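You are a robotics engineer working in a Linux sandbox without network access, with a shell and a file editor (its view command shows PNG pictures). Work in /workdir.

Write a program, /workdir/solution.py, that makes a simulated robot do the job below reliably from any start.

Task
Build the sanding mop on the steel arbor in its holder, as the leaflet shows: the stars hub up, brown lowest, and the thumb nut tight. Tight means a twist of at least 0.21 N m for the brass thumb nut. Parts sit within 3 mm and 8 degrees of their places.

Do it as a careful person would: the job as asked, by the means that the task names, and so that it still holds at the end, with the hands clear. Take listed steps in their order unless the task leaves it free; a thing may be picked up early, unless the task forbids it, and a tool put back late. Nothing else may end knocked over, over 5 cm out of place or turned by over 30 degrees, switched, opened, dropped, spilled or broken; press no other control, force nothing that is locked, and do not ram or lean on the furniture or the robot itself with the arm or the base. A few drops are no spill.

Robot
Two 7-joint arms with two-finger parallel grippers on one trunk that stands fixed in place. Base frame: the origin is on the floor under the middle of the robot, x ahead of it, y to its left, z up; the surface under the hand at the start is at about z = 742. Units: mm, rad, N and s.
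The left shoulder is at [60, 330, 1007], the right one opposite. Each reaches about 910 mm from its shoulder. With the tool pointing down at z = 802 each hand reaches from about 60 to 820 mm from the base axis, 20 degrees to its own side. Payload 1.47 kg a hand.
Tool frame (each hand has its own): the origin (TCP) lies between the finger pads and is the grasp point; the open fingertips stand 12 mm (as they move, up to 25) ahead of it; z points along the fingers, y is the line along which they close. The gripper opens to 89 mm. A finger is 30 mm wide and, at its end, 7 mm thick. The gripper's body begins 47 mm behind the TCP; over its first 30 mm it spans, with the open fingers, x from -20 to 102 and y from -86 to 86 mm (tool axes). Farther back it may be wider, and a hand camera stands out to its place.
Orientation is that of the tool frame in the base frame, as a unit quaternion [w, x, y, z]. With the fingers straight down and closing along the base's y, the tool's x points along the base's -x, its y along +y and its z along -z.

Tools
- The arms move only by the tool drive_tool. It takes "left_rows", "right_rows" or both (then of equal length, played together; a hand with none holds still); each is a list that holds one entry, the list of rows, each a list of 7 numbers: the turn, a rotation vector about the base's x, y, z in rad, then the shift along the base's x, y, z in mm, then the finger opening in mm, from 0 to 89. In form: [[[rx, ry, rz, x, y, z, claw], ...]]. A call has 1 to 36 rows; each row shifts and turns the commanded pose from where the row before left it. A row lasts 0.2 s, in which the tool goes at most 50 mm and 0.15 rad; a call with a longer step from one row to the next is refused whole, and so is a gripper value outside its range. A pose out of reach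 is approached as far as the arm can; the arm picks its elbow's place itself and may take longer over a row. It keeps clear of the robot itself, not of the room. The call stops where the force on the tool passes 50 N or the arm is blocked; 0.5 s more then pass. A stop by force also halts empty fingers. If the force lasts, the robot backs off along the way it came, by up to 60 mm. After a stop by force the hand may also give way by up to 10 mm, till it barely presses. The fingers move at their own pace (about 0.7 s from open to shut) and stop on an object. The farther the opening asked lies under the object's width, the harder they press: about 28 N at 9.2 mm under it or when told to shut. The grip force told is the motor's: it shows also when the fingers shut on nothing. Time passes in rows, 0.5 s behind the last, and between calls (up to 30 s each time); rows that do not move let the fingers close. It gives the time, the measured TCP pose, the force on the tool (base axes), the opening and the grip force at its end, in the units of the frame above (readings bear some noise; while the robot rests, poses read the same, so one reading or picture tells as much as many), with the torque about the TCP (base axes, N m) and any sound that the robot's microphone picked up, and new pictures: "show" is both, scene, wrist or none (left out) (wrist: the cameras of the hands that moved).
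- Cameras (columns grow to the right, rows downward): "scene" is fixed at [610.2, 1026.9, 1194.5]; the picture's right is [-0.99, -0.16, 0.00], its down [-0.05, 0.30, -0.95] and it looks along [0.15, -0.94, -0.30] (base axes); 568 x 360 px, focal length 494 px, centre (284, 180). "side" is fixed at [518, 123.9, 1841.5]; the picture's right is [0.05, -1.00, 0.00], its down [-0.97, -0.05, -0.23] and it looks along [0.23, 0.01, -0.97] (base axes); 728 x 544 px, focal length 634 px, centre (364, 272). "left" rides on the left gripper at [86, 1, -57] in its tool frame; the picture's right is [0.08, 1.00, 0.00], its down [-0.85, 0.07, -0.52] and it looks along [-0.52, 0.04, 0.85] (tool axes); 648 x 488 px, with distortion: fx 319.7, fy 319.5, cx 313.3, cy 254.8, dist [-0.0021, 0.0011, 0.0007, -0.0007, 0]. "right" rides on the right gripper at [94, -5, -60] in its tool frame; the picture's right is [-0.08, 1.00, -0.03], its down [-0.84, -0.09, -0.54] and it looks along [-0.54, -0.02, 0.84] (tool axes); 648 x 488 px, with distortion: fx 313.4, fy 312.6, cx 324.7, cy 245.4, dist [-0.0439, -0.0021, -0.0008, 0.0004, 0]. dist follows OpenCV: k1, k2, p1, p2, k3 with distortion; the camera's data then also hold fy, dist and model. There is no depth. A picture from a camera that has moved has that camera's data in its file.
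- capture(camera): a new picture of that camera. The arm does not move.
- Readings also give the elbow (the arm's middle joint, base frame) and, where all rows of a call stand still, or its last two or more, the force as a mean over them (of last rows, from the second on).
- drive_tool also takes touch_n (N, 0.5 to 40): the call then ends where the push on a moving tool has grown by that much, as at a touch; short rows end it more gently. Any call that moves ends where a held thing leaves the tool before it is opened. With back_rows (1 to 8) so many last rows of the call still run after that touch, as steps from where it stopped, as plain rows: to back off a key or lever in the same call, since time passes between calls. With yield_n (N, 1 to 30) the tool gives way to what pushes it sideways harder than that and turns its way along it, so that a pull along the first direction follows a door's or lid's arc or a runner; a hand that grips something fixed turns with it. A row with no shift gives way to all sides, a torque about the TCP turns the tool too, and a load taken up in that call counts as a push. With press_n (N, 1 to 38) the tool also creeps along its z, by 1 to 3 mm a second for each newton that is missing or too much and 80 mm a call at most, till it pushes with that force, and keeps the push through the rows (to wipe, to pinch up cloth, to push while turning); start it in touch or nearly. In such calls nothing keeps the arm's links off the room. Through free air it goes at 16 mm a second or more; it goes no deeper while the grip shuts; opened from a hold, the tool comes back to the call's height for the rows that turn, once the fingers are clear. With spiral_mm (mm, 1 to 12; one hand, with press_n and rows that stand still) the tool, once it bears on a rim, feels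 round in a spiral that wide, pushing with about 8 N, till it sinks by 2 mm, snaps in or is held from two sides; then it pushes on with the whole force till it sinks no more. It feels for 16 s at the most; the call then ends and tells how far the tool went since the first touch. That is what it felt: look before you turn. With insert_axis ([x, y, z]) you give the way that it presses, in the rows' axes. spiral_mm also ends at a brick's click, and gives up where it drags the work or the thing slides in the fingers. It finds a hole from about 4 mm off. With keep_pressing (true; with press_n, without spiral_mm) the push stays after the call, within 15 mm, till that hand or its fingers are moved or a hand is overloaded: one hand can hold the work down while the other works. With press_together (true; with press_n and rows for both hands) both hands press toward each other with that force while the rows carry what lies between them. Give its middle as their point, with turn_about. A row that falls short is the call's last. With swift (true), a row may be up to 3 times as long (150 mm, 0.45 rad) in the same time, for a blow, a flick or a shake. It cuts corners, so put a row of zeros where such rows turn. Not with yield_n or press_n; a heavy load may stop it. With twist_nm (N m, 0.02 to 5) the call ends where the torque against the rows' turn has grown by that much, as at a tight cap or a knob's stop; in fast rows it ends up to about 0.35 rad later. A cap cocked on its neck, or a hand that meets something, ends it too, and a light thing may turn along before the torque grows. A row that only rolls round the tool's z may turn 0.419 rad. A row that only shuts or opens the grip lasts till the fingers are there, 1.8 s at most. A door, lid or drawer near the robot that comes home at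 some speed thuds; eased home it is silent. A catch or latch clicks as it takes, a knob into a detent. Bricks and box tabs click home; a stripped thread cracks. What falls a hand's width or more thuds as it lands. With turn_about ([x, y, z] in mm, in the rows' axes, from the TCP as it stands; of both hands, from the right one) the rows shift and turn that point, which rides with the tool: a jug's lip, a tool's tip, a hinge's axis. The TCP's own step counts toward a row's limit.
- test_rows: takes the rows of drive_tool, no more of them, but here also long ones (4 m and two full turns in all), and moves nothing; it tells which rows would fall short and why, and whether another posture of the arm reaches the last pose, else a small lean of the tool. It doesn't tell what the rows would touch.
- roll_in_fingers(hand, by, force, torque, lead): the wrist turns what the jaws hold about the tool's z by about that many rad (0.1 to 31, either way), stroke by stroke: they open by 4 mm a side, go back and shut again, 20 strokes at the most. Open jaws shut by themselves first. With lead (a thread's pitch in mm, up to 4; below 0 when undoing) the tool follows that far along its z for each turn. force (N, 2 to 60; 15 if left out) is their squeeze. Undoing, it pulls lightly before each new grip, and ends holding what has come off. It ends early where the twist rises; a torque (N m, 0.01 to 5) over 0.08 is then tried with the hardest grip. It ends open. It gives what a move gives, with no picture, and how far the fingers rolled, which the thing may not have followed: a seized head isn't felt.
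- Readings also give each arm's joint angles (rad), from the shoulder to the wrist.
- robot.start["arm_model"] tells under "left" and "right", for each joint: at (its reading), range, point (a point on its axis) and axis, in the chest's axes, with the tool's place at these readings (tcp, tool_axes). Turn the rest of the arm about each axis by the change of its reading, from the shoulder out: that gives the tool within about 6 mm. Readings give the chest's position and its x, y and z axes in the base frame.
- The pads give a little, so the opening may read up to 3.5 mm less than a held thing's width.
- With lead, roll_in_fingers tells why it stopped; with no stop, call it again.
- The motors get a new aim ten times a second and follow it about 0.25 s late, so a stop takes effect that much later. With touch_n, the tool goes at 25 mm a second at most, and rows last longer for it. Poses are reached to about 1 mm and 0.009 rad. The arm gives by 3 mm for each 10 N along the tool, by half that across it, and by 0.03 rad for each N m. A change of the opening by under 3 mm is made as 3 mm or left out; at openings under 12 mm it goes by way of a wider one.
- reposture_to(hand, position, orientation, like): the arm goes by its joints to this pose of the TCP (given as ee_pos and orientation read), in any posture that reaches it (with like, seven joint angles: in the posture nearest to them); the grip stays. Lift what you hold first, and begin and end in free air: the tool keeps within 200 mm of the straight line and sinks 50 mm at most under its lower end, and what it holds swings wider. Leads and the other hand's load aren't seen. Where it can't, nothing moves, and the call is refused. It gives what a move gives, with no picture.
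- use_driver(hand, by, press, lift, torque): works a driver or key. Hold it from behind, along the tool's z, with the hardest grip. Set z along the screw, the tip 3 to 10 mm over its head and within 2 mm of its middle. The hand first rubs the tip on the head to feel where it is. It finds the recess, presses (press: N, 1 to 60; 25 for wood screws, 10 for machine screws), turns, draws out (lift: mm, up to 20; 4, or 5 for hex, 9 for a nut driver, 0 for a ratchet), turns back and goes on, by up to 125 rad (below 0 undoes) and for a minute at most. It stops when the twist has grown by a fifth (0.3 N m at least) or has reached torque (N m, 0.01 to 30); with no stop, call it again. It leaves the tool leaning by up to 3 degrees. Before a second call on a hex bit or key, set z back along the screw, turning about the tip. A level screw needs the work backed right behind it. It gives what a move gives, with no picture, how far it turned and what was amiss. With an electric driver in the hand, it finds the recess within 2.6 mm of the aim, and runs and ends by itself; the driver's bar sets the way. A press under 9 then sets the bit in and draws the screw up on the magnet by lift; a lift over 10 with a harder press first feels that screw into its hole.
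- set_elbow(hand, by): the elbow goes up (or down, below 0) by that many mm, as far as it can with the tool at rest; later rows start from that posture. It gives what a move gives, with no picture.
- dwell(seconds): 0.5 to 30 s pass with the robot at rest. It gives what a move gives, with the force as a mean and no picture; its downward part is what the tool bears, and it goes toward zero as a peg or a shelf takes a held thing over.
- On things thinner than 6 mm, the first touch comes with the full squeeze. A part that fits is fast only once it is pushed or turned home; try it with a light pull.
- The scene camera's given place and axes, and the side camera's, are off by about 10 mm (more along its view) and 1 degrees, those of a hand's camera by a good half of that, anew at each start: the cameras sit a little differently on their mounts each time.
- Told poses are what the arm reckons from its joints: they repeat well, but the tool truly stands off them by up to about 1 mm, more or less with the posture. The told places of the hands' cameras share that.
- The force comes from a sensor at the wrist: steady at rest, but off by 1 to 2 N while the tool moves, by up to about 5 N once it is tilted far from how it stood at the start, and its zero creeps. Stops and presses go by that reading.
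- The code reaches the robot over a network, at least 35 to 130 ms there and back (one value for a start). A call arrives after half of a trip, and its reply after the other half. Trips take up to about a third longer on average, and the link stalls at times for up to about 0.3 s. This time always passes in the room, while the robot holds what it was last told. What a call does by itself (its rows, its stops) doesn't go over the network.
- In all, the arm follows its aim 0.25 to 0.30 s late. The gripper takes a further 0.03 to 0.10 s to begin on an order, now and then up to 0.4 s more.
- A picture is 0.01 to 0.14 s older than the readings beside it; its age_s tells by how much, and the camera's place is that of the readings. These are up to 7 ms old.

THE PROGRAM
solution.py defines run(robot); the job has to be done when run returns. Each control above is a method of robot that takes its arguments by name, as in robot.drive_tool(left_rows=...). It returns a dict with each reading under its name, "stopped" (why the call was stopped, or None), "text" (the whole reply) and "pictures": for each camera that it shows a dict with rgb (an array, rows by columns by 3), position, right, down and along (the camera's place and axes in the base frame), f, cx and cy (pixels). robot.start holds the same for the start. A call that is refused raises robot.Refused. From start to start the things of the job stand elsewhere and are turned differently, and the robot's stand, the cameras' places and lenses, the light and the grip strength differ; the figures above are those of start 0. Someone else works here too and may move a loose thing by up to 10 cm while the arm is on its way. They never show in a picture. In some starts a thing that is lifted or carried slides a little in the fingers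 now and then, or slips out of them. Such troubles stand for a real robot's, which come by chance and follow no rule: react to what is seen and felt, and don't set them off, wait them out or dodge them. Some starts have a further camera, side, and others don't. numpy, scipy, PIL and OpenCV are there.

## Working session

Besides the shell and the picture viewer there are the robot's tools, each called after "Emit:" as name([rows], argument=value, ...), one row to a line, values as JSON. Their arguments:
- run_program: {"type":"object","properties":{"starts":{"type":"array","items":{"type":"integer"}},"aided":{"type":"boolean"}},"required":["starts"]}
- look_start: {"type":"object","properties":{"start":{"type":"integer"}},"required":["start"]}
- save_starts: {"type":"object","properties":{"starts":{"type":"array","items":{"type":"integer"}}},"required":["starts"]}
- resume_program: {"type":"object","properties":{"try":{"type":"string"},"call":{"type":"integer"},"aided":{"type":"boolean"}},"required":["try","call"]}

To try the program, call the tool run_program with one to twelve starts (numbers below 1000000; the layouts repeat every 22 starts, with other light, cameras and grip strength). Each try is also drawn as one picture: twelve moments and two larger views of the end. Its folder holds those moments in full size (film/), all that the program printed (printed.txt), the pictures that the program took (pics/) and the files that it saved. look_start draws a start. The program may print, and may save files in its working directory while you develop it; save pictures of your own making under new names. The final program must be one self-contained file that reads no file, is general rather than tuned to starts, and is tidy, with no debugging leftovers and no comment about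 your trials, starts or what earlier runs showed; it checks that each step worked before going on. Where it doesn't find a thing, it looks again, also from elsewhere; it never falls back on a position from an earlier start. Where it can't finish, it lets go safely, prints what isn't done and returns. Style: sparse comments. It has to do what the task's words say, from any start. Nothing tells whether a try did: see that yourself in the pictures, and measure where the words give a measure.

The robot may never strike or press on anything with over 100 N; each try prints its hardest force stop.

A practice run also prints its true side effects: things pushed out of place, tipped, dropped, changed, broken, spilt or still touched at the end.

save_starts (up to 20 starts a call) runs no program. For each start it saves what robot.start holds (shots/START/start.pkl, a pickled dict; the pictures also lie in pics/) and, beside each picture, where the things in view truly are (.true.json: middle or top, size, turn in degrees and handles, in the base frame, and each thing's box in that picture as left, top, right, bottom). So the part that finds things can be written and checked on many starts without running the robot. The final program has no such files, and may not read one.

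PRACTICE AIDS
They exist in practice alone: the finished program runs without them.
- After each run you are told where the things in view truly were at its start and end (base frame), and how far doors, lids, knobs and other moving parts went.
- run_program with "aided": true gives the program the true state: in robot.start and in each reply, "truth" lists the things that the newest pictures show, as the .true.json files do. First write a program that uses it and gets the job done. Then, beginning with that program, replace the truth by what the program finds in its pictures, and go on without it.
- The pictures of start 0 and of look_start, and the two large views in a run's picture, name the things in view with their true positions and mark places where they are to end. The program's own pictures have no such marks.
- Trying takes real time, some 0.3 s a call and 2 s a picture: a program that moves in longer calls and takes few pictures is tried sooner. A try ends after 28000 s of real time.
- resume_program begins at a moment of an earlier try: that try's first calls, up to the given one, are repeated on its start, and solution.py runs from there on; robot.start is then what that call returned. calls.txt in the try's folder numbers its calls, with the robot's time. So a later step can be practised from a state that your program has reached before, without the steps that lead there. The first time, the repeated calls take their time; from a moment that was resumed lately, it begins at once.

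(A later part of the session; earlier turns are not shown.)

Emit:
run_program(starts=[2,7,8,9,10,12,14,15,19,20,21,44], aided=true)

```text
start 2: the program ran to its end; ended at 522 s after 231 calls; force stops 0; side effects: none; picture: runs/010_start2/film.png
truly, at the start (base frame, mm): metal flange middle [456.0, 453.0, 747.0], turned 11.0 degrees; brown sanding star middle [380.0, 569.0, 748.0], turned -165.0 degrees; wooden spacer middle [688.0, 406.0, 746.0], turned -74.0 degrees; red sanding star middle [676.0, 526.0, 748.0], turned -78.0 degrees; wooden spacer middle [449.0, 138.0, 746.0], turned 51.0 degrees; orange sanding star middle [425.0, 249.0, 748.0], turned 52.0 degrees; wooden spacer middle [582.0, 546.0, 746.0], turned 119.0 degrees; yellow sanding star middle [532.0, 109.0, 748.0], turned -77.0 degrees; metal flange middle [671.0, 259.0, 747.0], turned -73.0 degrees; brass thumb nut middle [572.0, 405.0, 748.0], turned 167.0 degrees; steel arbor middle [560.0, 307.0, 823.0], turned -91.0 degrees
truly, at the end (base frame, mm): metal flange middle [560.0, 307.0, 879.0], turned -10.0 degrees; brown sanding star middle [560.0, 307.0, 801.0], turned 165.0 degrees; wooden spacer middle [560.0, 307.0, 812.0], turned -104.0 degrees; red sanding star middle [560.0, 308.0, 823.0], turned -97.0 degrees; wooden spacer middle [560.0, 307.0, 834.0], turned 72.0 degrees; orange sanding star middle [560.0, 307.0, 845.0], turned 62.0 degrees; wooden spacer middle [560.0, 307.0, 856.0], turned 94.0 degrees; yellow sanding star middle [560.0, 307.0, 867.0], turned -54.0 degrees; metal flange middle [560.0, 307.0, 790.0], turned -26.0 degrees; brass thumb nut middle [560.0, 307.0, 890.0], turned 84.0 degrees; steel arbor middle [560.0, 307.0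, 823.0], turned -91.0 degrees
The mop is built and its nut is tight.

start 7: the program ran to its end; ended at 504 s after 225 calls; force stops 0; side effects: none; picture: runs/010_start7/film.png
truly, at the start (base frame, mm): metal flange middle [492.0, 185.0, 736.0], turned -101.0 degrees; brown sanding star middle [533.0, 323.0, 738.0], turned 129.0 degrees; wooden spacer middle [605.0, 215.0, 736.0], turned 0.0 degrees; red sanding star middle [508.0, -77.0, 738.0], turned -99.0 degrees; wooden spacer middle [630.0, -212.0, 736.0], turned 107.0 degrees; orange sanding star middle [684.0, -114.0, 738.0], turned -74.0 degrees; wooden spacer middle [582.0, -18.0, 736.0], turned 156.0 degrees; yellow sanding star middle [716.0, 400.0, 738.0], turned 100.0 degrees; metal flange middle [666.0, 13.0, 736.0], turned -34.0 degrees; brass thumb nut middle [670.0, 190.0, 737.0], turned -43.0 degrees; steel arbor middle [559.0, 81.0, 812.0], turned -90.0 degrees
truly, at the end (base frame, mm): metal flange middle [559.0, 81.0, 779.0], turned -104.0 degrees; brown sanding star middle [558.0, 81.0, 791.0], turned 108.0 degrees; wooden spacer middle [559.0, 80.0, 824.0], turned -11.0 degrees; red sanding star middle [559.0, 81.0, 813.0], turned -84.0 degrees; wooden spacer middle [559.0, 81.0, 846.0], turned -113.0 degrees; orange sanding star middle [559.0, 80.0, 835.0], turned -49.0 degrees; wooden spacer middle [558.0, 81.0, 802.0], turned -134.0 degrees; yellow sanding star middle [559.0, 81.0, 857.0], turned 67.0 degrees; metal flange middle [559.0, 81.0, 868.0], turned -20.0 degrees; brass thumb nut middle [559.0, 81.0, 879.0], turned -36.0 degrees
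The mop is built and its nut is tight.

start 8: the program ran to its end; ended at 501 s after 226 calls; force stops 0; side effects: none; picture: runs/010_start8/film.png
truly, at the start (base frame, mm): metal flange middle [453.0, 442.0, 748.0], turned 64.0 degrees; brown sanding star middle [734.0, 547.0, 749.0], turned 111.0 degrees; wooden spacer middle [697.0, 387.0, 747.0], turned -90.0 degrees; red sanding star middle [353.0, 179.0, 749.0], turned -137.0 degrees; wooden spacer middle [694.0, 311.0, 747.0], turned 66.0 degrees; orange sanding star middle [669.0, 87.0, 749.0], turned 152.0 degrees; wooden spacer middle [647.0, 254.0, 747.0], turned -33.0 degrees; yellow sanding star middle [541.0, 146.0, 749.0], turned -118.0 degrees; metal flange middle [429.0, 151.0, 748.0], turned -73.0 degrees; brass thumb nut middle [359.0, 301.0, 749.0], turned 155.0 degrees; steel arbor middle [580.0, 294.0, 824.0], turned -92.0 degrees
truly, at the end (base frame, mm): metal flange middle [580.0, 294.0, 791.0], turned 35.0 degrees; brown sanding star middle [580.0, 294.0, 802.0], turned 71.0 degrees; wooden spacer middle [580.0, 294.0, 857.0], turned 107.0 degrees; red sanding star middle [580.0, 294.0, 824.0], turned -112.0 degrees; wooden spacer middle [580.0, 294.0, 813.0], turned 16.0 degrees; orange sanding star middle [580.0, 294.0, 846.0], turned 169.0 degrees; wooden spacer middle [580.0, 294.0, 835.0], turned -29.0 degrees; yellow sanding star middle [580.0, 294.0, 868.0], turned -102.0 degrees; metal flange middle [580.0, 294.0, 879.0], turned -52.0 degrees; brass thumb nut middle [580.0, 294.0, 890.0], turned -68.0 degrees; steel arbor middle [580.0, 294.0, 824.0], turned -93.0 degrees
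The mop is built and its nut is tight.

start 9: the program ran to its end; ended at 479 s after 208 calls; force stops 0; side effects: none; picture: runs/010_start9/film.png
truly, at the start (base frame, mm): metal flange middle [591.0, 427.0, 754.0], turned -33.0 degrees; brown sanding star middle [452.0, 154.0, 755.0], turned 139.0 degrees; wooden spacer middle [606.0, 129.0, 753.0], turned 176.0 degrees; red sanding star middle [789.0, 480.0, 755.0], turned -73.0 degrees; wooden spacer middle [701.0, 256.0, 753.0], turned 101.0 degrees; orange sanding star middle [742.0, 140.0, 755.0], turned 53.0 degrees; wooden spacer middle [498.0, 536.0, 753.0], turned -101.0 degrees; yellow sanding star middle [592.0, 607.0, 755.0], turned 174.0 degrees; metal flange middle [773.0, 390.0, 754.0], turned 109.0 degrees; brass thumb nut middle [587.0, 214.0, 755.0], turned 135.0 degrees; steel arbor middle [630.0, 316.0, 830.0], turned -95.0 degrees
truly, at the end (base frame, mm): metal flange middle [631.0, 316.0, 797.0], turned -3.0 degrees; brown sanding star middle [630.0, 316.0, 808.0], turned 162.0 degrees; wooden spacer middle [630.0, 316.0, 841.0], turned -166.0 degrees; red sanding star middle [630.0, 316.0, 830.0], turned -84.0 degrees; wooden spacer middle [631.0, 316.0, 819.0], turned 135.0 degrees; orange sanding star middle [631.0, 316.0, 852.0], turned 123.0 degrees; wooden spacer middle [631.0, 316.0, 863.0], turned -128.0 degrees; yellow sanding star middle [630.0, 316.0, 874.0], turned 144.0 degrees; metal flange middle [631.0, 316.0, 886.0], turned 73.0 degrees; brass thumb nut middle [631.0, 316.0, 897.0], turned -153.0 degrees; steel arbor middle [631.0, 316.0, 830.0], turned -95.0 degrees
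The mop is built and its nut is tight.

start 10: the program ran to its end; ended at 446 s after 195 calls; force stops 0; side effects: none; picture: runs/010_start10/film.png
truly, at the start (base frame, mm): metal flange middle [600.0, 154.0, 749.0], turned 100.0 degrees; brown sanding star middle [648.0, 388.0, 750.0], turned 20.0 degrees; wooden spacer middle [424.0, 95.0, 748.0], turned 146.0 degrees; red sanding star middle [405.0, 320.0, 750.0], turned -178.0 degrees; wooden spacer middle [711.0, -75.0, 748.0], turned -47.0 degrees; orange sanding star middle [559.0, -130.0, 750.0], turned 15.0 degrees; wooden spacer middle [371.0, 19.0, 748.0], turned 131.0 degrees; yellow sanding star middle [689.0, 23.0, 750.0], turned 96.0 degrees; metal flange middle [676.0, 128.0, 749.0], turned -167.0 degrees; brass thumb nut middle [453.0, -56.0, 750.0], turned 25.0 degrees; steel arbor middle [568.0, 84.0, 825.0], turned -88.0 degrees
truly, at the end (base frame, mm): metal flange middle [568.0, 84.0, 792.0], turned -15.0 degrees; brown sanding star middle [568.0, 84.0, 803.0], turned -10.0 degrees; wooden spacer middle [568.0, 84.0, 814.0], turned 174.0 degrees; red sanding star middle [569.0, 85.0, 825.0], turned 159.0 degrees; wooden spacer middle [569.0, 84.0, 858.0], turned -55.0 degrees; orange sanding star middle [569.0, 85.0, 847.0], turned 32.0 degrees; wooden spacer middle [568.0, 84.0, 836.0], turned 151.0 degrees; yellow sanding star middle [569.0, 84.0, 869.0], turned 125.0 degrees; metal flange middle [569.0, 84.0, 880.0], turned 113.0 degrees; brass thumb nut middle [569.0, 84.0, 891.0], turned 26.0 degrees
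The mop is built and its nut is tight.

start 12: the program ran to its end; ended at 121 s after 70 calls; force stops 0; side effects: none; picture: runs/010_start12/film.png
truly, at the start (base frame, mm): metal flange middle [458.0, 355.0, 739.0], turned 109.0 degrees; brown sanding star middle [660.0, 562.0, 740.0], turned -92.0 degrees; wooden spacer middle [590.0, 353.0, 738.0], turned -137.0 degrees; red sanding star middle [698.0, 82.0, 740.0], turned -99.0 degrees; wooden spacer middle [711.0, 258.0, 738.0], turned 157.0 degrees; orange sanding star middle [768.0, 665.0, 740.0], turned -25.0 degrees; wooden spacer middle [523.0, 480.0, 738.0], turned -111.0 degrees; yellow sanding star middle [397.0, 263.0, 740.0], turned -99.0 degrees; metal flange middle [707.0, 450.0, 739.0], turned 103.0 degrees; brass thumb nut middle [592.0, 216.0, 740.0], turned 107.0 degrees; steel arbor middle [658.0, 365.0, 815.0], turned -91.0 degrees
truly, at the end (base frame, mm): metal flange middle [458.0, 355.0, 739.0], turned 109.0 degrees; brown sanding star middle [659.0, 364.0, 793.0], turned -107.0 degrees; wooden spacer middle [523.0, 291.0, 738.0], turned 174.0 degrees; red sanding star middle [698.0, 82.0, 740.0], turned -99.0 degrees; wooden spacer middle [711.0, 258.0, 738.0], turned 157.0 degrees; orange sanding star middle [768.0, 665.0, 740.0], turned -25.0 degrees; wooden spacer middle [523.0, 480.0, 738.0], turned -111.0 degrees; yellow sanding star middle [397.0, 263.0, 740.0], turned -99.0 degrees; metal flange middle [658.0, 364.0, 782.0], turned 68.0 degrees; brass thumb nut middle [592.0, 216.0, 740.0], turned 107.0 degrees; steel arbor middle [658.0, 365.0, 815.0], turned -91.0 degrees
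Not finished: the left arm was held up on its way. Not done: put on the spacer, put on the red star, put on the spacer, put on the orange star, put on the spacer, put on the yellow star, put on the flange, put on the nut, tighten the nut.

start 14: the program ran to its end; ended at 464 s after 197 calls; force stops 0; side effects: none; picture: runs/010_start14/film.png
truly, at the start (base frame, mm): metal flange middle [609.0, 508.0, 744.0], turned 10.0 degrees; brown sanding star middle [594.0, 145.0, 746.0], turned -149.0 degrees; wooden spacer middle [665.0, 241.0, 744.0], turned 140.0 degrees; red sanding star middle [802.0, 657.0, 746.0], turned -157.0 degrees; wooden spacer middle [740.0, 466.0, 744.0], turned 131.0 degrees; orange sanding star middle [497.0, 357.0, 746.0], turned 63.0 degrees; wooden spacer middle [502.0, 581.0, 744.0], turned -141.0 degrees; yellow sanding star middle [539.0, 672.0, 746.0], turned -127.0 degrees; metal flange middle [486.0, 494.0, 744.0], turned -61.0 degrees; brass thumb nut middle [491.0, 264.0, 745.0], turned -43.0 degrees; steel arbor middle [637.0, 410.0, 820.0], turned -95.0 degrees
truly, at the end (base frame, mm): metal flange middle [637.0, 410.0, 787.0], turned -61.0 degrees; brown sanding star middle [637.0, 410.0, 799.0], turned -126.0 degrees; wooden spacer middle [637.0, 410.0, 831.0], turned 155.0 degrees; red sanding star middle [637.0, 410.0, 821.0], turned -175.0 degrees; wooden spacer middle [637.0, 410.0, 810.0], turned 106.0 degrees; orange sanding star middle [637.0, 410.0, 842.0], turned 95.0 degrees; wooden spacer middle [637.0, 410.0, 853.0], turned -163.0 degrees; yellow sanding star middle [637.0, 410.0, 864.0], turned -156.0 degrees; metal flange middle [637.0, 410.0, 876.0], turned -75.0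 degrees; brass thumb nut middle [637.0, 410.0, 887.0], turned -35.0 degrees; steel arbor middle [637.0, 410.0, 820.0], turned -95.0 degrees
The mop is built and its nut is tight.

start 15: the program ran to its end; ended at 460 s after 206 calls; force stops 0; side effects: none; picture: runs/010_start15/film.png
truly, at the start (base frame, mm): metal flange middle [392.0, 469.0, 747.0], turned -144.0 degrees; brown sanding star middle [480.0, 240.0, 748.0], turned 115.0 degrees; wooden spacer middle [492.0, 592.0, 746.0], turned -130.0 degrees; red sanding star middle [691.0, 209.0, 748.0], turned -157.0 degrees; wooden spacer middle [572.0, 516.0, 746.0], turned 96.0 degrees; orange sanding star middle [387.0, 592.0, 748.0], turned -100.0 degrees; wooden spacer middle [570.0, 305.0, 746.0], turned 165.0 degrees; yellow sanding star middle [605.0, 764.0, 748.0], turned 9.0 degrees; metal flange middle [549.0, 623.0, 747.0], turned -104.0 degrees; brass thumb nut middle [683.0, 449.0, 748.0], turned 147.0 degrees; steel arbor middle [557.0, 443.0, 823.0], turned -81.0 degrees
truly, at the end (base frame, mm): metal flange middle [557.0, 443.0, 790.0], turned -153.0 degrees; brown sanding star middle [557.0, 443.0, 801.0], turned 140.0 degrees; wooden spacer middle [558.0, 444.0, 856.0], turned -148.0 degrees; red sanding star middle [557.0, 444.0, 823.0], turned -131.0 degrees; wooden spacer middle [557.0, 444.0, 834.0], turned 19.0 degrees; orange sanding star middle [558.0, 444.0, 845.0], turned -125.0 degrees; yellow sanding star middle [558.0, 444.0, 867.0], turned -16.0 degrees; metal flange middle [558.0, 444.0, 879.0], turned -122.0 degrees; brass thumb nut middle [558.0, 444.0, 890.0], turned -176.0 degrees; steel arbor middle [558.0, 444.0, 823.0],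 turned -80.0 degrees
The mop is built and its nut is tight.

start 19: the program ran to its end; ended at 584 s after 278 calls; force stops 0; side effects: none; picture: runs/010_start19/film.png
truly, at the start (base frame, mm): metal flange middle [650.0, 102.0, 736.0], turned 172.0 degrees; brown sanding star middle [536.0, -1.0, 737.0], turned 16.0 degrees; wooden spacer middle [582.0, 267.0, 735.0], turned -21.0 degrees; red sanding star middle [806.0, -86.0, 737.0], turned -31.0 degrees; wooden spacer middle [668.0, 386.0, 735.0], turned 107.0 degrees; orange sanding star middle [814.0, 366.0, 737.0], turned 159.0 degrees; wooden spacer middle [852.0, 274.0, 735.0], turned 0.0 degrees; yellow sanding star middle [760.0, 492.0, 737.0], turned 93.0 degrees; metal flange middle [835.0, 110.0, 736.0], turned 139.0 degrees; brass thumb nut middle [701.0, 138.0, 737.0], turned 58.0 degrees; steel arbor middle [735.0, 248.0, 812.0], turned -99.0 degrees
truly, at the end (base frame, mm): metal flange middle [735.0, 248.0, 779.0], turned 178.0 degrees; brown sanding star middle [736.0, 248.0, 790.0], turned 42.0 degrees; wooden spacer middle [736.0, 248.0, 845.0], turned 21.0 degrees; red sanding star middle [735.0, 248.0, 812.0], turned -70.0 degrees; wooden spacer middle [735.0, 248.0, 823.0], turned 65.0 degrees; orange sanding star middle [736.0, 248.0, 834.0], turned 148.0 degrees; wooden spacer middle [736.0, 248.0, 801.0], turned -10.0 degrees; yellow sanding star middle [736.0, 248.0, 856.0], turned 70.0 degrees; metal flange middle [735.0, 248.0, 868.0], turned 147.0 degrees; brass thumb nut middle [735.0, 248.0, 878.0], turned 113.0 degrees
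The mop is built and its nut is tight.

start 20: the program ran to its end; ended at 459 s after 197 calls; force stops 0; side effects: none; picture: runs/010_start20/film.png
truly, at the start (base frame, mm): metal flange middle [423.0, 153.0, 743.0], turned -148.0 degrees; brown sanding star middle [664.0, 459.0, 745.0], turned 114.0 degrees; wooden spacer middle [470.0, 276.0, 743.0], turned 42.0 degrees; red sanding star middle [460.0, 8.0, 745.0], turned 173.0 degrees; wooden spacer middle [764.0, -25.0, 743.0], turned 43.0 degrees; orange sanding star middle [497.0, 469.0, 745.0], turned 108.0 degrees; wooden spacer middle [715.0, 178.0, 743.0], turned 9.0 degrees; yellow sanding star middle [522.0, -142.0, 745.0], turned -35.0 degrees; metal flange middle [699.0, 105.0, 743.0], turned 69.0 degrees; brass thumb nut middle [699.0, 254.0, 744.0], turned -6.0 degrees; steel arbor middle [597.0, 127.0, 819.0], turned -84.0 degrees
truly, at the end (base frame, mm): metal flange middle [597.0, 127.0, 875.0], turned -144.0 degrees; brown sanding star middle [597.0, 127.0, 798.0], turned 83.0 degrees; wooden spacer middle [597.0, 127.0, 831.0], turned 24.0 degrees; red sanding star middle [597.0, 127.0, 820.0], turned -171.0 degrees; wooden spacer middle [597.0, 127.0, 853.0], turned 50.0 degrees; orange sanding star middle [597.0, 127.0, 842.0], turned 68.0 degrees; wooden spacer middle [597.0, 127.0, 809.0], turned 110.0 degrees; yellow sanding star middle [597.0, 127.0, 864.0], turned -11.0 degrees; metal flange middle [596.0, 127.0, 786.0], turned 91.0 degrees; brass thumb nut middle [597.0, 127.0, 886.0], turned -113.0 degrees
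The mop is built and its nut is tight.

start 21: the program ran to its end; ended at 480 s after 209 calls; force stops 0; side effects: none; picture: runs/010_start21/film.png
truly, at the start (base frame, mm): metal flange middle [427.0, 369.0, 753.0], turned 16.0 degrees; brown sanding star middle [496.0, 106.0, 754.0], turned 60.0 degrees; wooden spacer middle [697.0, 522.0, 752.0], turned 149.0 degrees; red sanding star middle [687.0, 659.0, 754.0], turned 13.0 degrees; wooden spacer middle [646.0, 498.0, 752.0], turned 100.0 degrees; orange sanding star middle [622.0, 173.0, 754.0], turned -102.0 degrees; wooden spacer middle [674.0, 318.0, 752.0], turned -97.0 degrees; yellow sanding star middle [383.0, 597.0, 754.0], turned 31.0 degrees; metal flange middle [538.0, 274.0, 753.0], turned -18.0 degrees; brass thumb nut middle [778.0, 60.0, 754.0], turned 39.0 degrees; steel arbor middle [595.0, 381.0, 829.0], turned -86.0 degrees
truly, at the end (base frame, mm): metal flange middle [595.0, 382.0, 884.0], turned 45.0 degrees; brown sanding star middle [595.0, 381.0, 807.0], turned 91.0 degrees; wooden spacer middle [595.0, 382.0, 862.0], turned 93.0 degrees; red sanding star middle [595.0, 381.0, 829.0], turned -11.0 degrees; wooden spacer middle [595.0, 381.0, 840.0], turned 76.0 degrees; orange sanding star middle [596.0, 382.0, 851.0], turned -82.0 degrees; wooden spacer middle [595.0, 381.0, 818.0], turned -69.0 degrees; yellow sanding star middle [595.0, 382.0, 873.0], turned -4.0 degrees; metal flange middle [595.0, 381.0, 796.0], turned -37.0 degrees; brass thumb nut middle [596.0, 381.0, 895.0], turned 28.0 degrees; steel arbor middle [596.0, 381.0, 829.0], turned -87.0 degrees
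The mop is built and its nut is tight.

start 44: the program ran to its end; ended at 558 s after 268 calls; force stops 0; side effects: none; picture: runs/010_start44/film.png
truly, at the start (base frame, mm): metal flange middle [549.0, -57.0, 744.0], turned -136.0 degrees; brown sanding star middle [723.0, 51.0, 746.0], turned 119.0 degrees; wooden spacer middle [514.0, 80.0, 744.0], turned 129.0 degrees; red sanding star middle [575.0, 475.0, 746.0], turned -15.0 degrees; wooden spacer middle [409.0, 104.0, 744.0], turned -9.0 degrees; orange sanding star middle [698.0, 331.0, 746.0], turned 80.0 degrees; wooden spacer middle [377.0, 187.0, 744.0], turned -80.0 degrees; yellow sanding star middle [527.0, 311.0, 746.0], turned 8.0 degrees; metal flange middle [807.0, -94.0, 744.0], turned 39.0 degrees; brass thumb nut middle [705.0, 131.0, 745.0], turned -7.0 degrees; steel arbor middle [607.0, 174.0, 820.0], turned -80.0 degrees
truly, at the end (base frame, mm): metal flange middle [607.0, 174.0, 787.0], turned -113.0 degrees; brown sanding star middle [607.0, 174.0, 799.0], turned 123.0 degrees; wooden spacer middle [607.0, 174.0, 810.0], turned 115.0 degrees; red sanding star middle [607.0, 174.0, 821.0], turned -48.0 degrees; wooden spacer middle [607.0, 174.0, 832.0], turned 7.0 degrees; orange sanding star middle [607.0, 174.0, 843.0], turned 59.0 degrees; wooden spacer middle [607.0, 174.0, 854.0], turned -71.0 degrees; yellow sanding star middle [607.0, 174.0, 865.0], turned -5.0 degrees; metal flange middle [607.0, 174.0, 876.0], turned 58.0 degrees; brass thumb nut middle [607.0, 174.0, 887.0], turned 30.0 degrees
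The mop is built and its nut is tight.
```

```bash
cd /workdir && ls && wc -l src/*.py && cat src/a_head.py src/e_arm.py
```

```text
build.sh
dev
pics
runs
shots
solution.py
src
start0
   33 src/a_head.py
  161 src/b_vision.py
  127 src/c_find.py
  157 src/d_bench.py
  128 src/e_arm.py
  394 src/f_job.py
 1000 total
"""Builds the sanding mop on its arbor and tightens the thumb nut. Units: mm, rad, N, N m."""
import functools
import math
from collections import namedtuple

import cv2
import numpy as np
from scipy.optimize import least_squares
from scipy.spatial.transform import Rotation as Rot

# width: across the wall that the jaws take; foot: where that wall begins above the part's underside.
Shape = namedtuple("Shape", "radius height width foot")
STARS = ("brown star", "red star", "orange star", "yellow star")
SHAPES = {"flange": Shape(19, 10, 38, 0), "spacer": Shape(20, 9, 40, 0), "nut": Shape(15, 12, 30, 1),
          **{star: Shape(45, 13, 27, 3.5) for star in STARS}}
ORDER = ("flange", "brown star", "spacer", "red star", "spacer", "orange star", "spacer", "yellow star",
         "flange", "nut")
HOLDER_HALF, ARBOR_RADIUS = 40, 4
# Heights above the bench.
HOLDER_TOP, COLLAR_TOP, ARBOR_TOP, TRAVEL, SKIM = 40, 43, 157, 203, 28
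SEATS = COLLAR_TOP + np.cumsum([0] + [SHAPES[kind].height for kind in ORDER])
BENCH_ABOUT = 742
TWIST = 0.3
JAW_ROOM = 14
SHOULDERS = {"left": np.array([60.0, 330.0, 1007.0]), "right": np.array([60.0, -330.0, 1007.0])}


    """A step went wrong but may be begun anew."""


class Stuck(Exception):
    """The job can't be finished."""


def fingertips(opening):
    """How far the fingertips stand ahead of the TCP."""
    return np.interp(opening, [0, 20, 30, 40, 50, 60, 89], [24.3, 25, 25, 24, 22.7, 21, 12.3])


@functools.lru_cache
def hand_points(width):
    """Points that fill the fingers, knuckles, body, camera and wrist, in the tool frame, ready for a part so wide."""
    half, tip = (width + JAW_ROOM) / 2, fingertips(width)
    boxes = [((-15, 15), (half, half + 7), (tip - 8, tip)), ((-15, 15), (half, half + 13), (tip - 40, tip - 8)),
             ((-20, 20), (half, half + 46), (tip - 95, tip - 40)), ((-37, 37), (0, 52), (-130, -47)),
             ((-54, -37), (0, 18), (-126, -87)), ((37, 112), (0, 22), (-125, -40)), ((-45, 45), (0, 45), (-280, -130))]
    points = np.concatenate([
        np.stack(np.meshgrid(*(np.linspace(a, b, 2 + int((b - a) / step)) for (a, b), step in zip(box, (10, 10, 30)))),
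                 -1).reshape(-1, 3) for box in boxes])
    return np.concatenate([points, points * [1, -1, 1]])


class Arm:
    """roll turns the camera's side of the hand away from straight outward; lean tips the fingers to that side."""
    TO_WRIST, WRIST_ASIDE, REACH = 247, 76, 632

    def __init__(self, robot, name):
        self.robot, self.name, self.shoulder = robot, name, SHOULDERS[name]
        self.read(robot.start)
        self.take_pose()
        self.claw = min(self.width, 89.0)
        self.eye = (robot.start["pictures"][name]["position"] - self.pos) @ self.axes

    def read(self, reply):
        w, x, y, z = reply[self.name + "_orientation"]
        self.pos = np.array(reply[self.name + "_ee_pos"], float)
        self.axes = Rot.from_quat([x, y, z, w]).as_matrix()
        self.width, self.elbow = reply[self.name + "_width"], np.array(reply[self.name + "_elbow"], float)
        self.wrist = reply[self.name + "_joint angles"][6] * (1 if self.name == "left" else -1)
        return reply

    def take_pose(self):
        roll = math.atan2(self.axes[1, 0], self.axes[0, 0]) - self.heading(self.pos)
        self.roll = self.wrist + math.remainder(roll - self.wrist, 2 * math.pi)
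        self.aim, self.lean = self.pos, math.asin(self.axes[2, 0])

    def heading(self, place):
        return math.atan2(place[1] - self.shoulder[1], place[0] - self.shoulder[0])

    def out(self, distance, heading, z):
        """A place at a distance from the shoulder; headings grow to the arm's own side."""
        return at_height(self.shoulder[:2] + turned(math.copysign(1, self.shoulder[1]) * heading)[:, 0] * distance, z)

    def axes_at(self, place, roll, lean):
        return Rot.from_euler("ZY", [self.heading(place) + roll, -lean]).as_matrix() * [1, -1, -1]

    def wrist_at(self, place, roll, lean):
        along = self.axes_at(place, roll, lean)[:, 2]
        back = place - self.TO_WRIST * along
        aside = np.cross(along, np.cross(self.shoulder - back, along))
        return back + self.WRIST_ASIDE * aside / np.linalg.norm(aside)

    def overreach(self, place, roll=0.0, lean=0.0):
        return np.linalg.norm(self.wrist_at(place, roll, lean) - self.shoulder) - self.REACH

    def drawn_in(self, place, roll, lean):
        inward = -at_height(turned(self.heading(place))[:, 0], 0)
        return place + inward * max(0.0, self.overreach(place, roll, lean))

    def hand_at(self, width, place, roll, lean):
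        return place + hand_points(width) @ self.axes_at(place, roll, lean).T

    def forearm_at(self, place, roll, lean):
        line = np.linspace(self.wrist_at(place, roll, lean), self.shoulder, 40)[:16]
        aside = at_height(turned(self.heading(place))[:, 1], 0)
        return np.concatenate([line + 50 * (x * aside + [0, 0, z]) for x, z in ring(24)[12:]])

    def drive(self, rows, **options):
        rows = np.array(rows, float)
        reply = self.read(self.robot.drive_tool(**{self.name + "_rows": [rows.tolist()]}, **options))
        self.claw, self.aim = rows[-1, 6], self.aim + rows[:, 3:6].sum(0)
        if reply["stopped"] or "press_n" in options or np.linalg.norm(self.aim - self.pos) > 4:
            self.take_pose()
        # The commanded pose isn't told: it is reckoned from the rows and drawn toward the readings.
        self.aim = self.aim + 0.4 * (self.pos - self.aim)
        return not reply["stopped"]

    def go(self, place, roll=None, lean=None, claw=None, step=40.0, aloft=False, **options):
        """Moves in a straight line; tells whether it went without a stop."""
        begin = np.r_[self.aim, self.roll, self.lean]
        end = np.r_[place, self.roll if roll is None else roll, self.lean if lean is None else lean]
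        astray = Rot.from_matrix(self.axes @ self.axes_at(self.aim, self.roll, self.lean).T).as_rotvec()
        count = max(1, math.ceil(np.linalg.norm(end[:3] - self.aim) / step))
        while True:
            poses = np.linspace(begin, end, count + 1)
            frames = (Rot.from_rotvec(np.linspace(astray, 0 * astray, count + 1))
                      * Rot.from_matrix(np.array([self.axes_at(pose[:3], *pose[3:]) for pose in poses])))
            turns = frames[1:] * frames[:-1].inv()
            if turns.magnitude().max() < 0.145:
                break
            count += 1
        rows = np.c_[turns.as_rotvec(), np.diff(poses[:, :3], axis=0), [self.claw if claw is None else claw] * count]
        self.roll, self.lean = end[3:]
        for leg in np.array_split(rows, math.ceil(count / (16 if aloft else 36))):
            if aloft:
                self.raise_elbow()
            if not self.drive(leg, **options):
                return False
        return True

    def raise_elbow(self):
        """Keeps the elbow over the line from shoulder to hand, away from the walls."""
        for _ in range(2):
            if abs((self.elbow - self.shoulder)[:2] @ turned(self.heading(self.pos))[:, 1]) > 65:
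                self.read(self.robot.set_elbow(hand=self.name, by=250))

    def jaws(self, opening):
        self.drive([[0, 0, 0, 0, 0, 0, opening]])

    def press(self, force, **options):
        self.drive([[0, 0, 0, 0, 0, 0, self.claw]] * 3, press_n=force, **options)

    def holds(self, kind):
        return -3.5 < self.width - SHAPES[kind].width < 2

    def screw(self, by, **options):
        reply = self.read(self.robot.roll_in_fingers(hand=self.name, by=by, lead=math.copysign(1.25, by), **options))
        self.take_pose()
        self.claw = self.width
        return reply
```

```bash
cd /workdir && cat src/f_job.py
```

```text
Grasp = namedtuple("Grasp", "arm kind roll lean room")
# rise: the TCP's height above the part's underside; offset: the part's axis in the tool's x and y.
Hold = namedtuple("Hold", "grasp rise offset")
ROLLS = np.linspace(-2.5, 2.5, 21)
LEANS = (0.0, 0.15, 0.3, 0.42, 0.54, 0.66, 0.8, -0.15, -0.3)


class Job:
    def __init__(self, robot):
        self.robot, self.bench = robot, Bench()
        self.arm, self.helper = Arm(robot, "left"), Arm(robot, "right")
        self.busy = self.hold = None
        self.first_views = {hand: [] for hand in SHOULDERS}
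        self.hold_ups = 0

    def build(self):
        self.persist(self.find_arbor)
        self.search(lambda: all(len(self.bench.parts(kind)) >= ORDER.count(kind) for kind in SHAPES))
        self.persist(self.make_room)
        for index in range(len(ORDER)):
            self.persist(self.fit, index)
        self.tighten()

    @staticmethod
    def persist(step, *details):
        for tries_left in reversed(range(8)):
            try:
                return step(*details)
            except Again as why:
                if not tries_left:
                    raise Stuck(why) from why

    # Moving

    def move(self, arm, place, roll=None, lean=None, **options):
        came = arm.aim
        went = arm.go(place, roll, lean, **options)
        self.check_hold()
        if not went or np.linalg.norm(arm.pos - place) > 8:
            back = came - arm.pos
            arm.go(arm.pos + back * min(1, 40 / (np.linalg.norm(back) + 1)), step=10)
            self.hold_ups += "touch_n" not in options
            raise (Again if self.hold_ups < 3 else Stuck)(f"the {arm.name} arm was held up on its way")

    def check_hold(self):
        if self.hold and not self.hold.grasp.arm.holds(self.hold.grasp.kind):
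            kind, self.hold = self.hold.grasp.kind, None
            raise Again(f"the {kind} slipped out of the fingers")

    def rise(self, arm):
        z = self.bench.top + TRAVEL
        if arm.pos[2] < z - 30:
            self.move(arm, arm.drawn_in(at_height(arm.aim[:2], z), arm.roll, arm.lean), step=25)
        elif arm.pos[2] < z - 3:
            self.move(arm, at_height(arm.aim[:2], z))

    def park(self, arm):
        self.rise(arm)
        self.move(arm, arm.out(300, 0.25, 1100), lean=0, aloft=True)

    def travel(self, arm, place, roll=0.0, lean=0.0, claw=None):
        if self.busy is not arm:
            self.park(self.helper if arm is self.arm else self.arm)
            self.busy = arm
        self.rise(arm)
        place = arm.drawn_in(at_height(place[:2], max([self.bench.top + TRAVEL, *place[2:]])), roll, lean)
        self.move(arm, place, roll, lean, claw=claw, aloft=not self.hold)

    # Looking

    def view(self, arm):
        return View(self.robot.capture(camera=arm.name)["pictures"][arm.name], arm.name, self.bench.mounts)

    def look(self, arm):
        view = self.view(arm)
        if arm.name not in self.bench.trued:
            self.first_views[arm.name].append(view)
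        return self.bench.note(view)

    def look_down(self, arm, distance, heading):
        self.travel(arm, arm.out(distance, heading, 1130), 0, 0.55, claw=89)
        self.look(arm)

    def search(self, found):
        """Looks over the bench from one place after another until found() holds."""
        for distance, heading in ((470, -0.2), (470, 0.3), (470, -0.75), (330, -0.45), (330, 0.3), (600, 0.1),
                                  (600, -0.5), (380, -1.1)):
            if not found():
                self.persist(self.look_down, self.arm, distance, heading)
        return found()

    def survey(self):
        """Finds the holder from above and makes sure of it from either side."""
        bench = self.bench
        for arm, distance, heading in ((self.arm, 470, -0.2), (self.arm, 470, -0.7), (self.arm, 470, 0.25),
                                       (self.arm, 340, -0.3), (self.arm, 620, -0.3), (self.helper, 470, -0.2)):
            guess = max(self.look_for_holder(arm, distance, heading), key=lambda block: block.contrast, default=None)
            if guess:
                heading = arm.heading(guess.xy) * np.sign(arm.shoulder[1])
                blocks = [block for aside in (0.4, -0.4)
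                          for block in self.look_for_holder(arm, 470, np.clip(heading, -0.45, 0.1) + aside)
                          if apart(block.xy, guess.xy) < 30]
                if blocks:
                    return blocks[-1].xy
        raise Stuck("the arbor's holder wasn't found")

    def look_for_holder(self, arm, distance, heading):
        self.look_down(arm, distance, heading)
        self.bench.true_cameras()
        return find_holder(self.first_views[arm.name][-1], self.bench.top)

    def find_arbor(self):
        bench = self.bench
        if bench.arbor is None:
            bench.arbor = self.survey()
        over = at_height(bench.arbor, bench.top + ARBOR_TOP + 30)
        if self.helper.overreach(over) < self.arm.overreach(over) - 50:
            self.arm, self.helper = self.helper, self.arm
            for heading in (-0.2, -0.7):
                self.look_down(self.arm, 470, heading)
        if self.arm.overreach(over) > 20:
            raise Stuck("the arbor stands beyond the arms' reach")
        self.measure_arbor()

    def measure_arbor(self):
        """Sights the shaft from three sides by rolling the hand over it, so that the camera's errors cancel."""
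        arm, bench, views = self.arm, self.bench, []
        for roll in math.copysign(2.0, arm.roll) * np.array([1, -1, 0]):
            self.travel(arm, bench.arbor, roll, claw=89)
            views.append(self.view(arm))
            bench.note(views[-1])
        if arm.name not in bench.trued:
            bench.review(self.first_views[arm.name] + views)
        blocks = [fit_holder(view, bench.arbor, bench.top) for view in views]
        middle = np.median([block.xy for block in blocks], 0)
        aimed, bench.arbor = apart(middle, bench.arbor) < 12, middle
        if not aimed or np.median([block.contrast for block in blocks]) < 0.07:
            raise Again("the holder wasn't seen clearly")
        bench.holder = max(blocks, key=lambda block: block.contrast)._replace(xy=middle)
        across, offsets = zip(*(fit_shaft(view, middle, bench.top + 100, bench.top + ARBOR_TOP - 5) for view in views))
        *shift, bias = np.linalg.solve(np.c_[across, np.ones(3)], offsets)
        if np.linalg.norm(shift) < 2.5 and abs(bias) < 1.5:
            bench.arbor = middle + shift

    def sees_on_stack(self, index):
        bench, kind = self.bench, ORDER[index]
        shape, seat = SHAPES[kind], bench.top + SEATS[index]
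        self.rise(self.arm)
        if apart(self.arm.pos, bench.arbor) > 5 or self.arm.width < shape.width + 20:
            self.travel(self.arm, bench.arbor, claw=shape.width + 24)
        view = self.view(self.arm)
        if kind in STARS:
            circle = fit_middle(view, kind, bench.arbor, seat)[0]
        else:
            circle = fit_circle(view, bench.arbor, seat + shape.height, shape.radius, 2.5, different)
        return (circle is not None and circle.cover > 0.6 and apart(circle.xy, bench.arbor) < 2
                and abs(2 * circle.radius - shape.width) < 2)

    def offset_in_hand(self, kind, rise):
        arm, view = self.arm, self.view(self.arm)
        tcp = view.told_place - arm.axes @ arm.eye
        circle, mark = fit_middle(view, kind, tcp[:2], tcp[2] - rise)
        if circle is None or circle.cover < 0.4:
            return None
        return ((at_height(circle.xy, tcp[2] - rise + mark) - tcp) @ arm.axes)[:2]

    # Picking up and putting down

    def grasp_place(self, grasp, xy):
        """The TCP's place that puts the fingertips' lowest edge just over the foot of the part's wall."""
        shape, axes = SHAPES[grasp.kind], grasp.arm.axes_at(xy, grasp.roll, grasp.lean)
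        side, ahead = math.copysign(1, grasp.lean), axes[:2, 0] / np.linalg.norm(axes[:2, 0])
        inset = 2.2 / max(math.tan(abs(grasp.lean)), 2.2 / 15)
        edge = at_height(xy - side * inset * ahead, self.bench.top + shape.foot + 1.0)
        return edge - axes @ [-15 * side, 0, fingertips(shape.width)]

    def plan(self, kind, xy, part=None, arms=None, leans=(0.0,), built=None):
        """The easiest grasp that leaves room round the hand, or None. Upright and by the working hand by default."""
        bench, width, best, least = self.bench, SHAPES[kind].width, None, math.inf
        options = [(4 * abs(roll) + 40 * abs(lean) + 22 * (arm is self.helper), Grasp(arm, kind, roll, lean, 0))
                   for arm in arms or [self.arm] for lean in leans for roll in ROLLS]
        for effort, grasp in sorted(options, key=lambda option: option[0]):
            if effort > least:
                break
            pose = self.grasp_place(grasp, xy), grasp.roll, grasp.lean
            if grasp.arm.overreach(*pose) > 0 or apart(xy, grasp.arm.shoulder) < 170:
                continue
            hand = grasp.arm.hand_at(width, *pose)
            room = bench.clearance(np.concatenate([hand, grasp.arm.forearm_at(*pose)]), built, part)
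            cost = effort + 2 * max(0, 14 - room) + 0.15 * max(0, bench.beyond(hand[:, :2]).max() + 15)
            if room > 2 and cost < least:
                best, least = grasp._replace(room=room), cost
        return best

    def pick(self, part, grasp):
        arm, bench, kind = grasp.arm, self.bench, part.kind
        width = SHAPES[kind].width
        if arm.name not in bench.trued:
            self.look_down(arm, 470, -0.7)
            for roll in (-1.8, 1.8, 0):
                self.travel(arm, at_height(part.xy, bench.top + 290), roll)
                self.look(arm)
            bench.review(self.first_views[arm.name])
        self.travel(arm, self.grasp_place(grasp, part.xy), grasp.roll, grasp.lean, claw=width + JAW_ROOM)
        known = set(bench.parts())
        for height in (TRAVEL, 70):
            if height < TRAVEL:
                above = at_height(self.grasp_place(grasp, part.xy)[:2], bench.top + height)
                guard = {"step": 5, "touch_n": 6} if grasp.room < 10 else {"step": 22}
                self.move(arm, arm.drawn_in(above, grasp.roll, grasp.lean), **guard)
            shown = self.look(arm)
            if part not in shown or part.kind != kind:
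                part.there = part in shown
                raise Again(f"the {kind} wasn't where it had been seen")
            if any(other not in known and apart(other.xy, part.xy) < SHAPES[other.kind].radius + 50 for other in shown):
                raise Again(f"something came to lie beside the {kind}")
        bench.true_cameras()
        seen = shown[part]
        place = self.grasp_place(grasp, seen.view.meet(seen.ray, bench.top + seen.mark))
        if not arm.go(place, step=5, touch_n=5) and arm.pos[2] > place[2] + 2:
            raise Again(f"the fingers met something over the {kind}")
        arm.jaws(width - 10)
        rise = arm.pos[2] - bench.top
        upright = arm is self.arm and not grasp.lean
        offset = self.offset_in_hand(kind, rise) if upright else np.zeros(2)
        if not arm.holds(kind) or offset is None:
            arm.jaws(width + JAW_ROOM)
            raise Again(f"the fingers didn't get a true hold of the {kind}")
        self.hold, part.there = Hold(grasp, rise, offset), False
        away = part.xy - bench.arbor
        overhang = SHAPES[STARS[0]].radius + SHAPES[kind].radius + 10 - np.linalg.norm(away)
        if overhang > 0:
            self.move(arm, arm.aim + at_height(overhang * away / np.linalg.norm(away), 18), step=6)

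    def can_skim(self, grasp, above):
        """Whether the held part can be carried there just over the other parts."""
        arm, shape = grasp.arm, SHAPES[grasp.kind]
        for x, y, roll in np.linspace([*arm.aim[:2], arm.roll], [*above[:2], grasp.roll], 20):
            pose = np.array([x, y, above[2]]), roll, grasp.lean
            load = at_height([x, y] + (shape.radius + 5) * SPOKES, self.bench.top + SKIM)
            if self.bench.clearance(np.concatenate([arm.hand_at(shape.width, *pose), arm.forearm_at(*pose), load])) < 6:
                return False
        return True

    def choose_spot(self):
        """A free spot where the working hand can take the part upright; if possible, one with a low way to it."""
        (arm, kind, _, lean, _), choices = self.hold.grasp, []
        for spot in self.bench.free_spots(SHAPES[kind].radius):
            if 300 < apart(spot, self.arm.shoulder) < 660 and all(apart(spot, other) > 40 for other, *_ in choices):
                grasp = self.plan(kind, spot, arms=[arm], leans=[lean])
                if grasp and grasp.room > 8:
                    low = arm.pos[2] < self.bench.top + 80
                    if low and self.can_skim(grasp, self.grasp_place(grasp, spot) + [0, 0, SKIM]):
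                        return spot, grasp, True
                    choices.append((spot, grasp, False))
                    if not low or len(choices) > 12:
                        break
        if not choices:
            raise Stuck(f"there is no free spot for the {kind}")
        return choices[0]

    def put_down(self):
        spot, grasp, low = self.choose_spot()
        arm, shape, place = grasp.arm, SHAPES[grasp.kind], self.grasp_place(grasp, spot)
        if low:
            self.move(arm, at_height(arm.aim[:2], place[2] + SKIM), step=10)
        else:
            self.travel(arm, place, grasp.roll, grasp.lean)
            self.look(arm)
            if self.bench.room_at(spot) < shape.radius + 8:
                raise Again(f"the spot for the {grasp.kind} was taken")
        self.move(arm, place + [0, 0, SKIM], grasp.roll, step=22)
        arm.go(place - [0, 0, 2], step=2.5, touch_n=4)
        self.hold = None
        arm.jaws(shape.width + JAW_ROOM)
        self.rise(arm)
        self.look(arm)

    def candidates(self, kind):
        return sorted(self.bench.parts(kind), key=lambda part: apart(part.xy, self.bench.arbor))

    def make_room(self):
        """Moves away those parts beside the holder that the growing mop would keep the hand from."""
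        if self.hold:
            self.put_down()
        for index, kind in reversed(list(enumerate(ORDER))):
            for part in self.candidates(kind)[ORDER[:index].count(kind):][:1]:
                now, later = (self.plan(kind, part.xy, part, built=built) for built in (0, index))
                if now and (later.room if later else 0) < min(7, now.room - 2):
                    self.pick(part, now)
                    self.put_down()

    def take(self, kind):
        """Gets the part upright into the working hand, by way of a better spot where need be."""
        for _ in range(3):
            if self.hold:
                self.put_down()
            if not self.search(lambda: self.bench.parts(kind)):
                raise Stuck(f"the {kind} wasn't found lying flat on the bench")
            part = self.candidates(kind)[0]
            upright = self.plan(kind, part.xy, part)
            grasp = upright or self.plan(kind, part.xy, part, [self.arm, self.helper], LEANS)
            if not grasp:
                raise Stuck(f"the hands can't get at the {kind}")
            self.pick(part, grasp)
            if upright:
                return
        raise Again(f"the {kind} couldn't be brought to a handy spot")

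    # Building

    def fit(self, index):
        kind = ORDER[index]
        self.take(kind)
        try:
            self.thread(index)
        except Again:
            if self.hold or not self.sees_on_stack(index):
                raise
        if kind != "nut" and not self.sees_on_stack(index) and not self.feels_seated(index):
            raise Stuck(f"the {kind} didn't go down to its place on the arbor")
        self.bench.built = index + 1

    def thread(self, index):
        arm, bench, kind, hold = self.arm, self.bench, ORDER[index], self.hold
        self.travel(arm, bench.arbor)
        offset = self.offset_in_hand(kind, hold.rise)
        if offset is None or np.linalg.norm(offset - hold.offset) > 1.2:
            raise Again(f"the {kind} slid in the fingers")
        xy, tip = bench.arbor - offset[0] * arm.axes[:2, 0], bench.top + ARBOR_TOP + hold.rise
        self.move(arm, at_height(xy, tip + 5), step=6, touch_n=4)
        arm.go(at_height(xy, tip - 12), step=1.5, touch_n=3)
        self.check_hold()
        if arm.pos[2] > tip - 4.5:
            arm.press(8, spiral_mm=4)
            self.check_hold()
            if arm.pos[2] > tip - 4.5:
                raise Again(f"the {kind} didn't go over the arbor's tip")
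        if kind == "nut":
            arm.press(5)
            self.check_hold()
            self.hold = None
            return
        # The palm stays clear of the arbor's tip; the lowest parts slide the rest of the way.
        lowest = bench.top + max(ARBOR_TOP - 42, SEATS[index] + hold.rise - 2)
        arm.go(at_height(arm.aim[:2], lowest), 0, 0, step=4, touch_n=6)
        self.hold = None
        arm.jaws(SHAPES[kind].width + 24)

    def feels_seated(self, index):
        """Pushes lightly on the top part, with a fingertip on each side of the arbor, and checks its height."""
        arm, bench = self.arm, self.bench
        self.travel(arm, bench.arbor, claw=18)
        due = bench.top + SEATS[index + 1] + fingertips(18)
        arm.go(at_height(bench.arbor, max(bench.top + ARBOR_TOP - 42, due - 6)), step=1.5, touch_n=6)
        felt = arm.pos[2]
        self.rise(arm)
        return abs(felt - due) < 3 or self.sees_on_stack(index)

    def tighten(self):
        arm, rolled, risen = self.arm, 0.0, False
        for _ in range(8):
            reply = arm.screw(31, force=15, torque=TWIST)
            rolled += reply["fingers rolled"]
            risen = "rose to the torque" in reply["text"]
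            if risen or rolled > 75:
                break
        if not risen:
            raise Stuck("the nut didn't come tight")
        if not self.feels_seated(len(ORDER) - 1):
            raise Stuck("the nut bound before it reached the flange")

    def finish(self):
        """Lays down what is still held and takes the hand clear."""
        try:
            if self.hold:
                self.persist(lambda: self.hold and self.put_down())
            if self.busy:
                self.persist(self.park, self.busy)
        except (Stuck, self.robot.Refused) as why:
            print(f"The hands aren't clear: {why}.")


def run(robot):
    job = Job(robot)
    try:
        job.build()
        print("The mop is built and its nut is tight.")
    except (Stuck, Again, robot.Refused) as why:
        steps = [f"put on the {kind}" for kind in ORDER[job.bench.built:]] + ["tighten the nut"]
        print(f"Not finished: {why}. Not done: {', '.join(steps)}.")
    job.finish()
```

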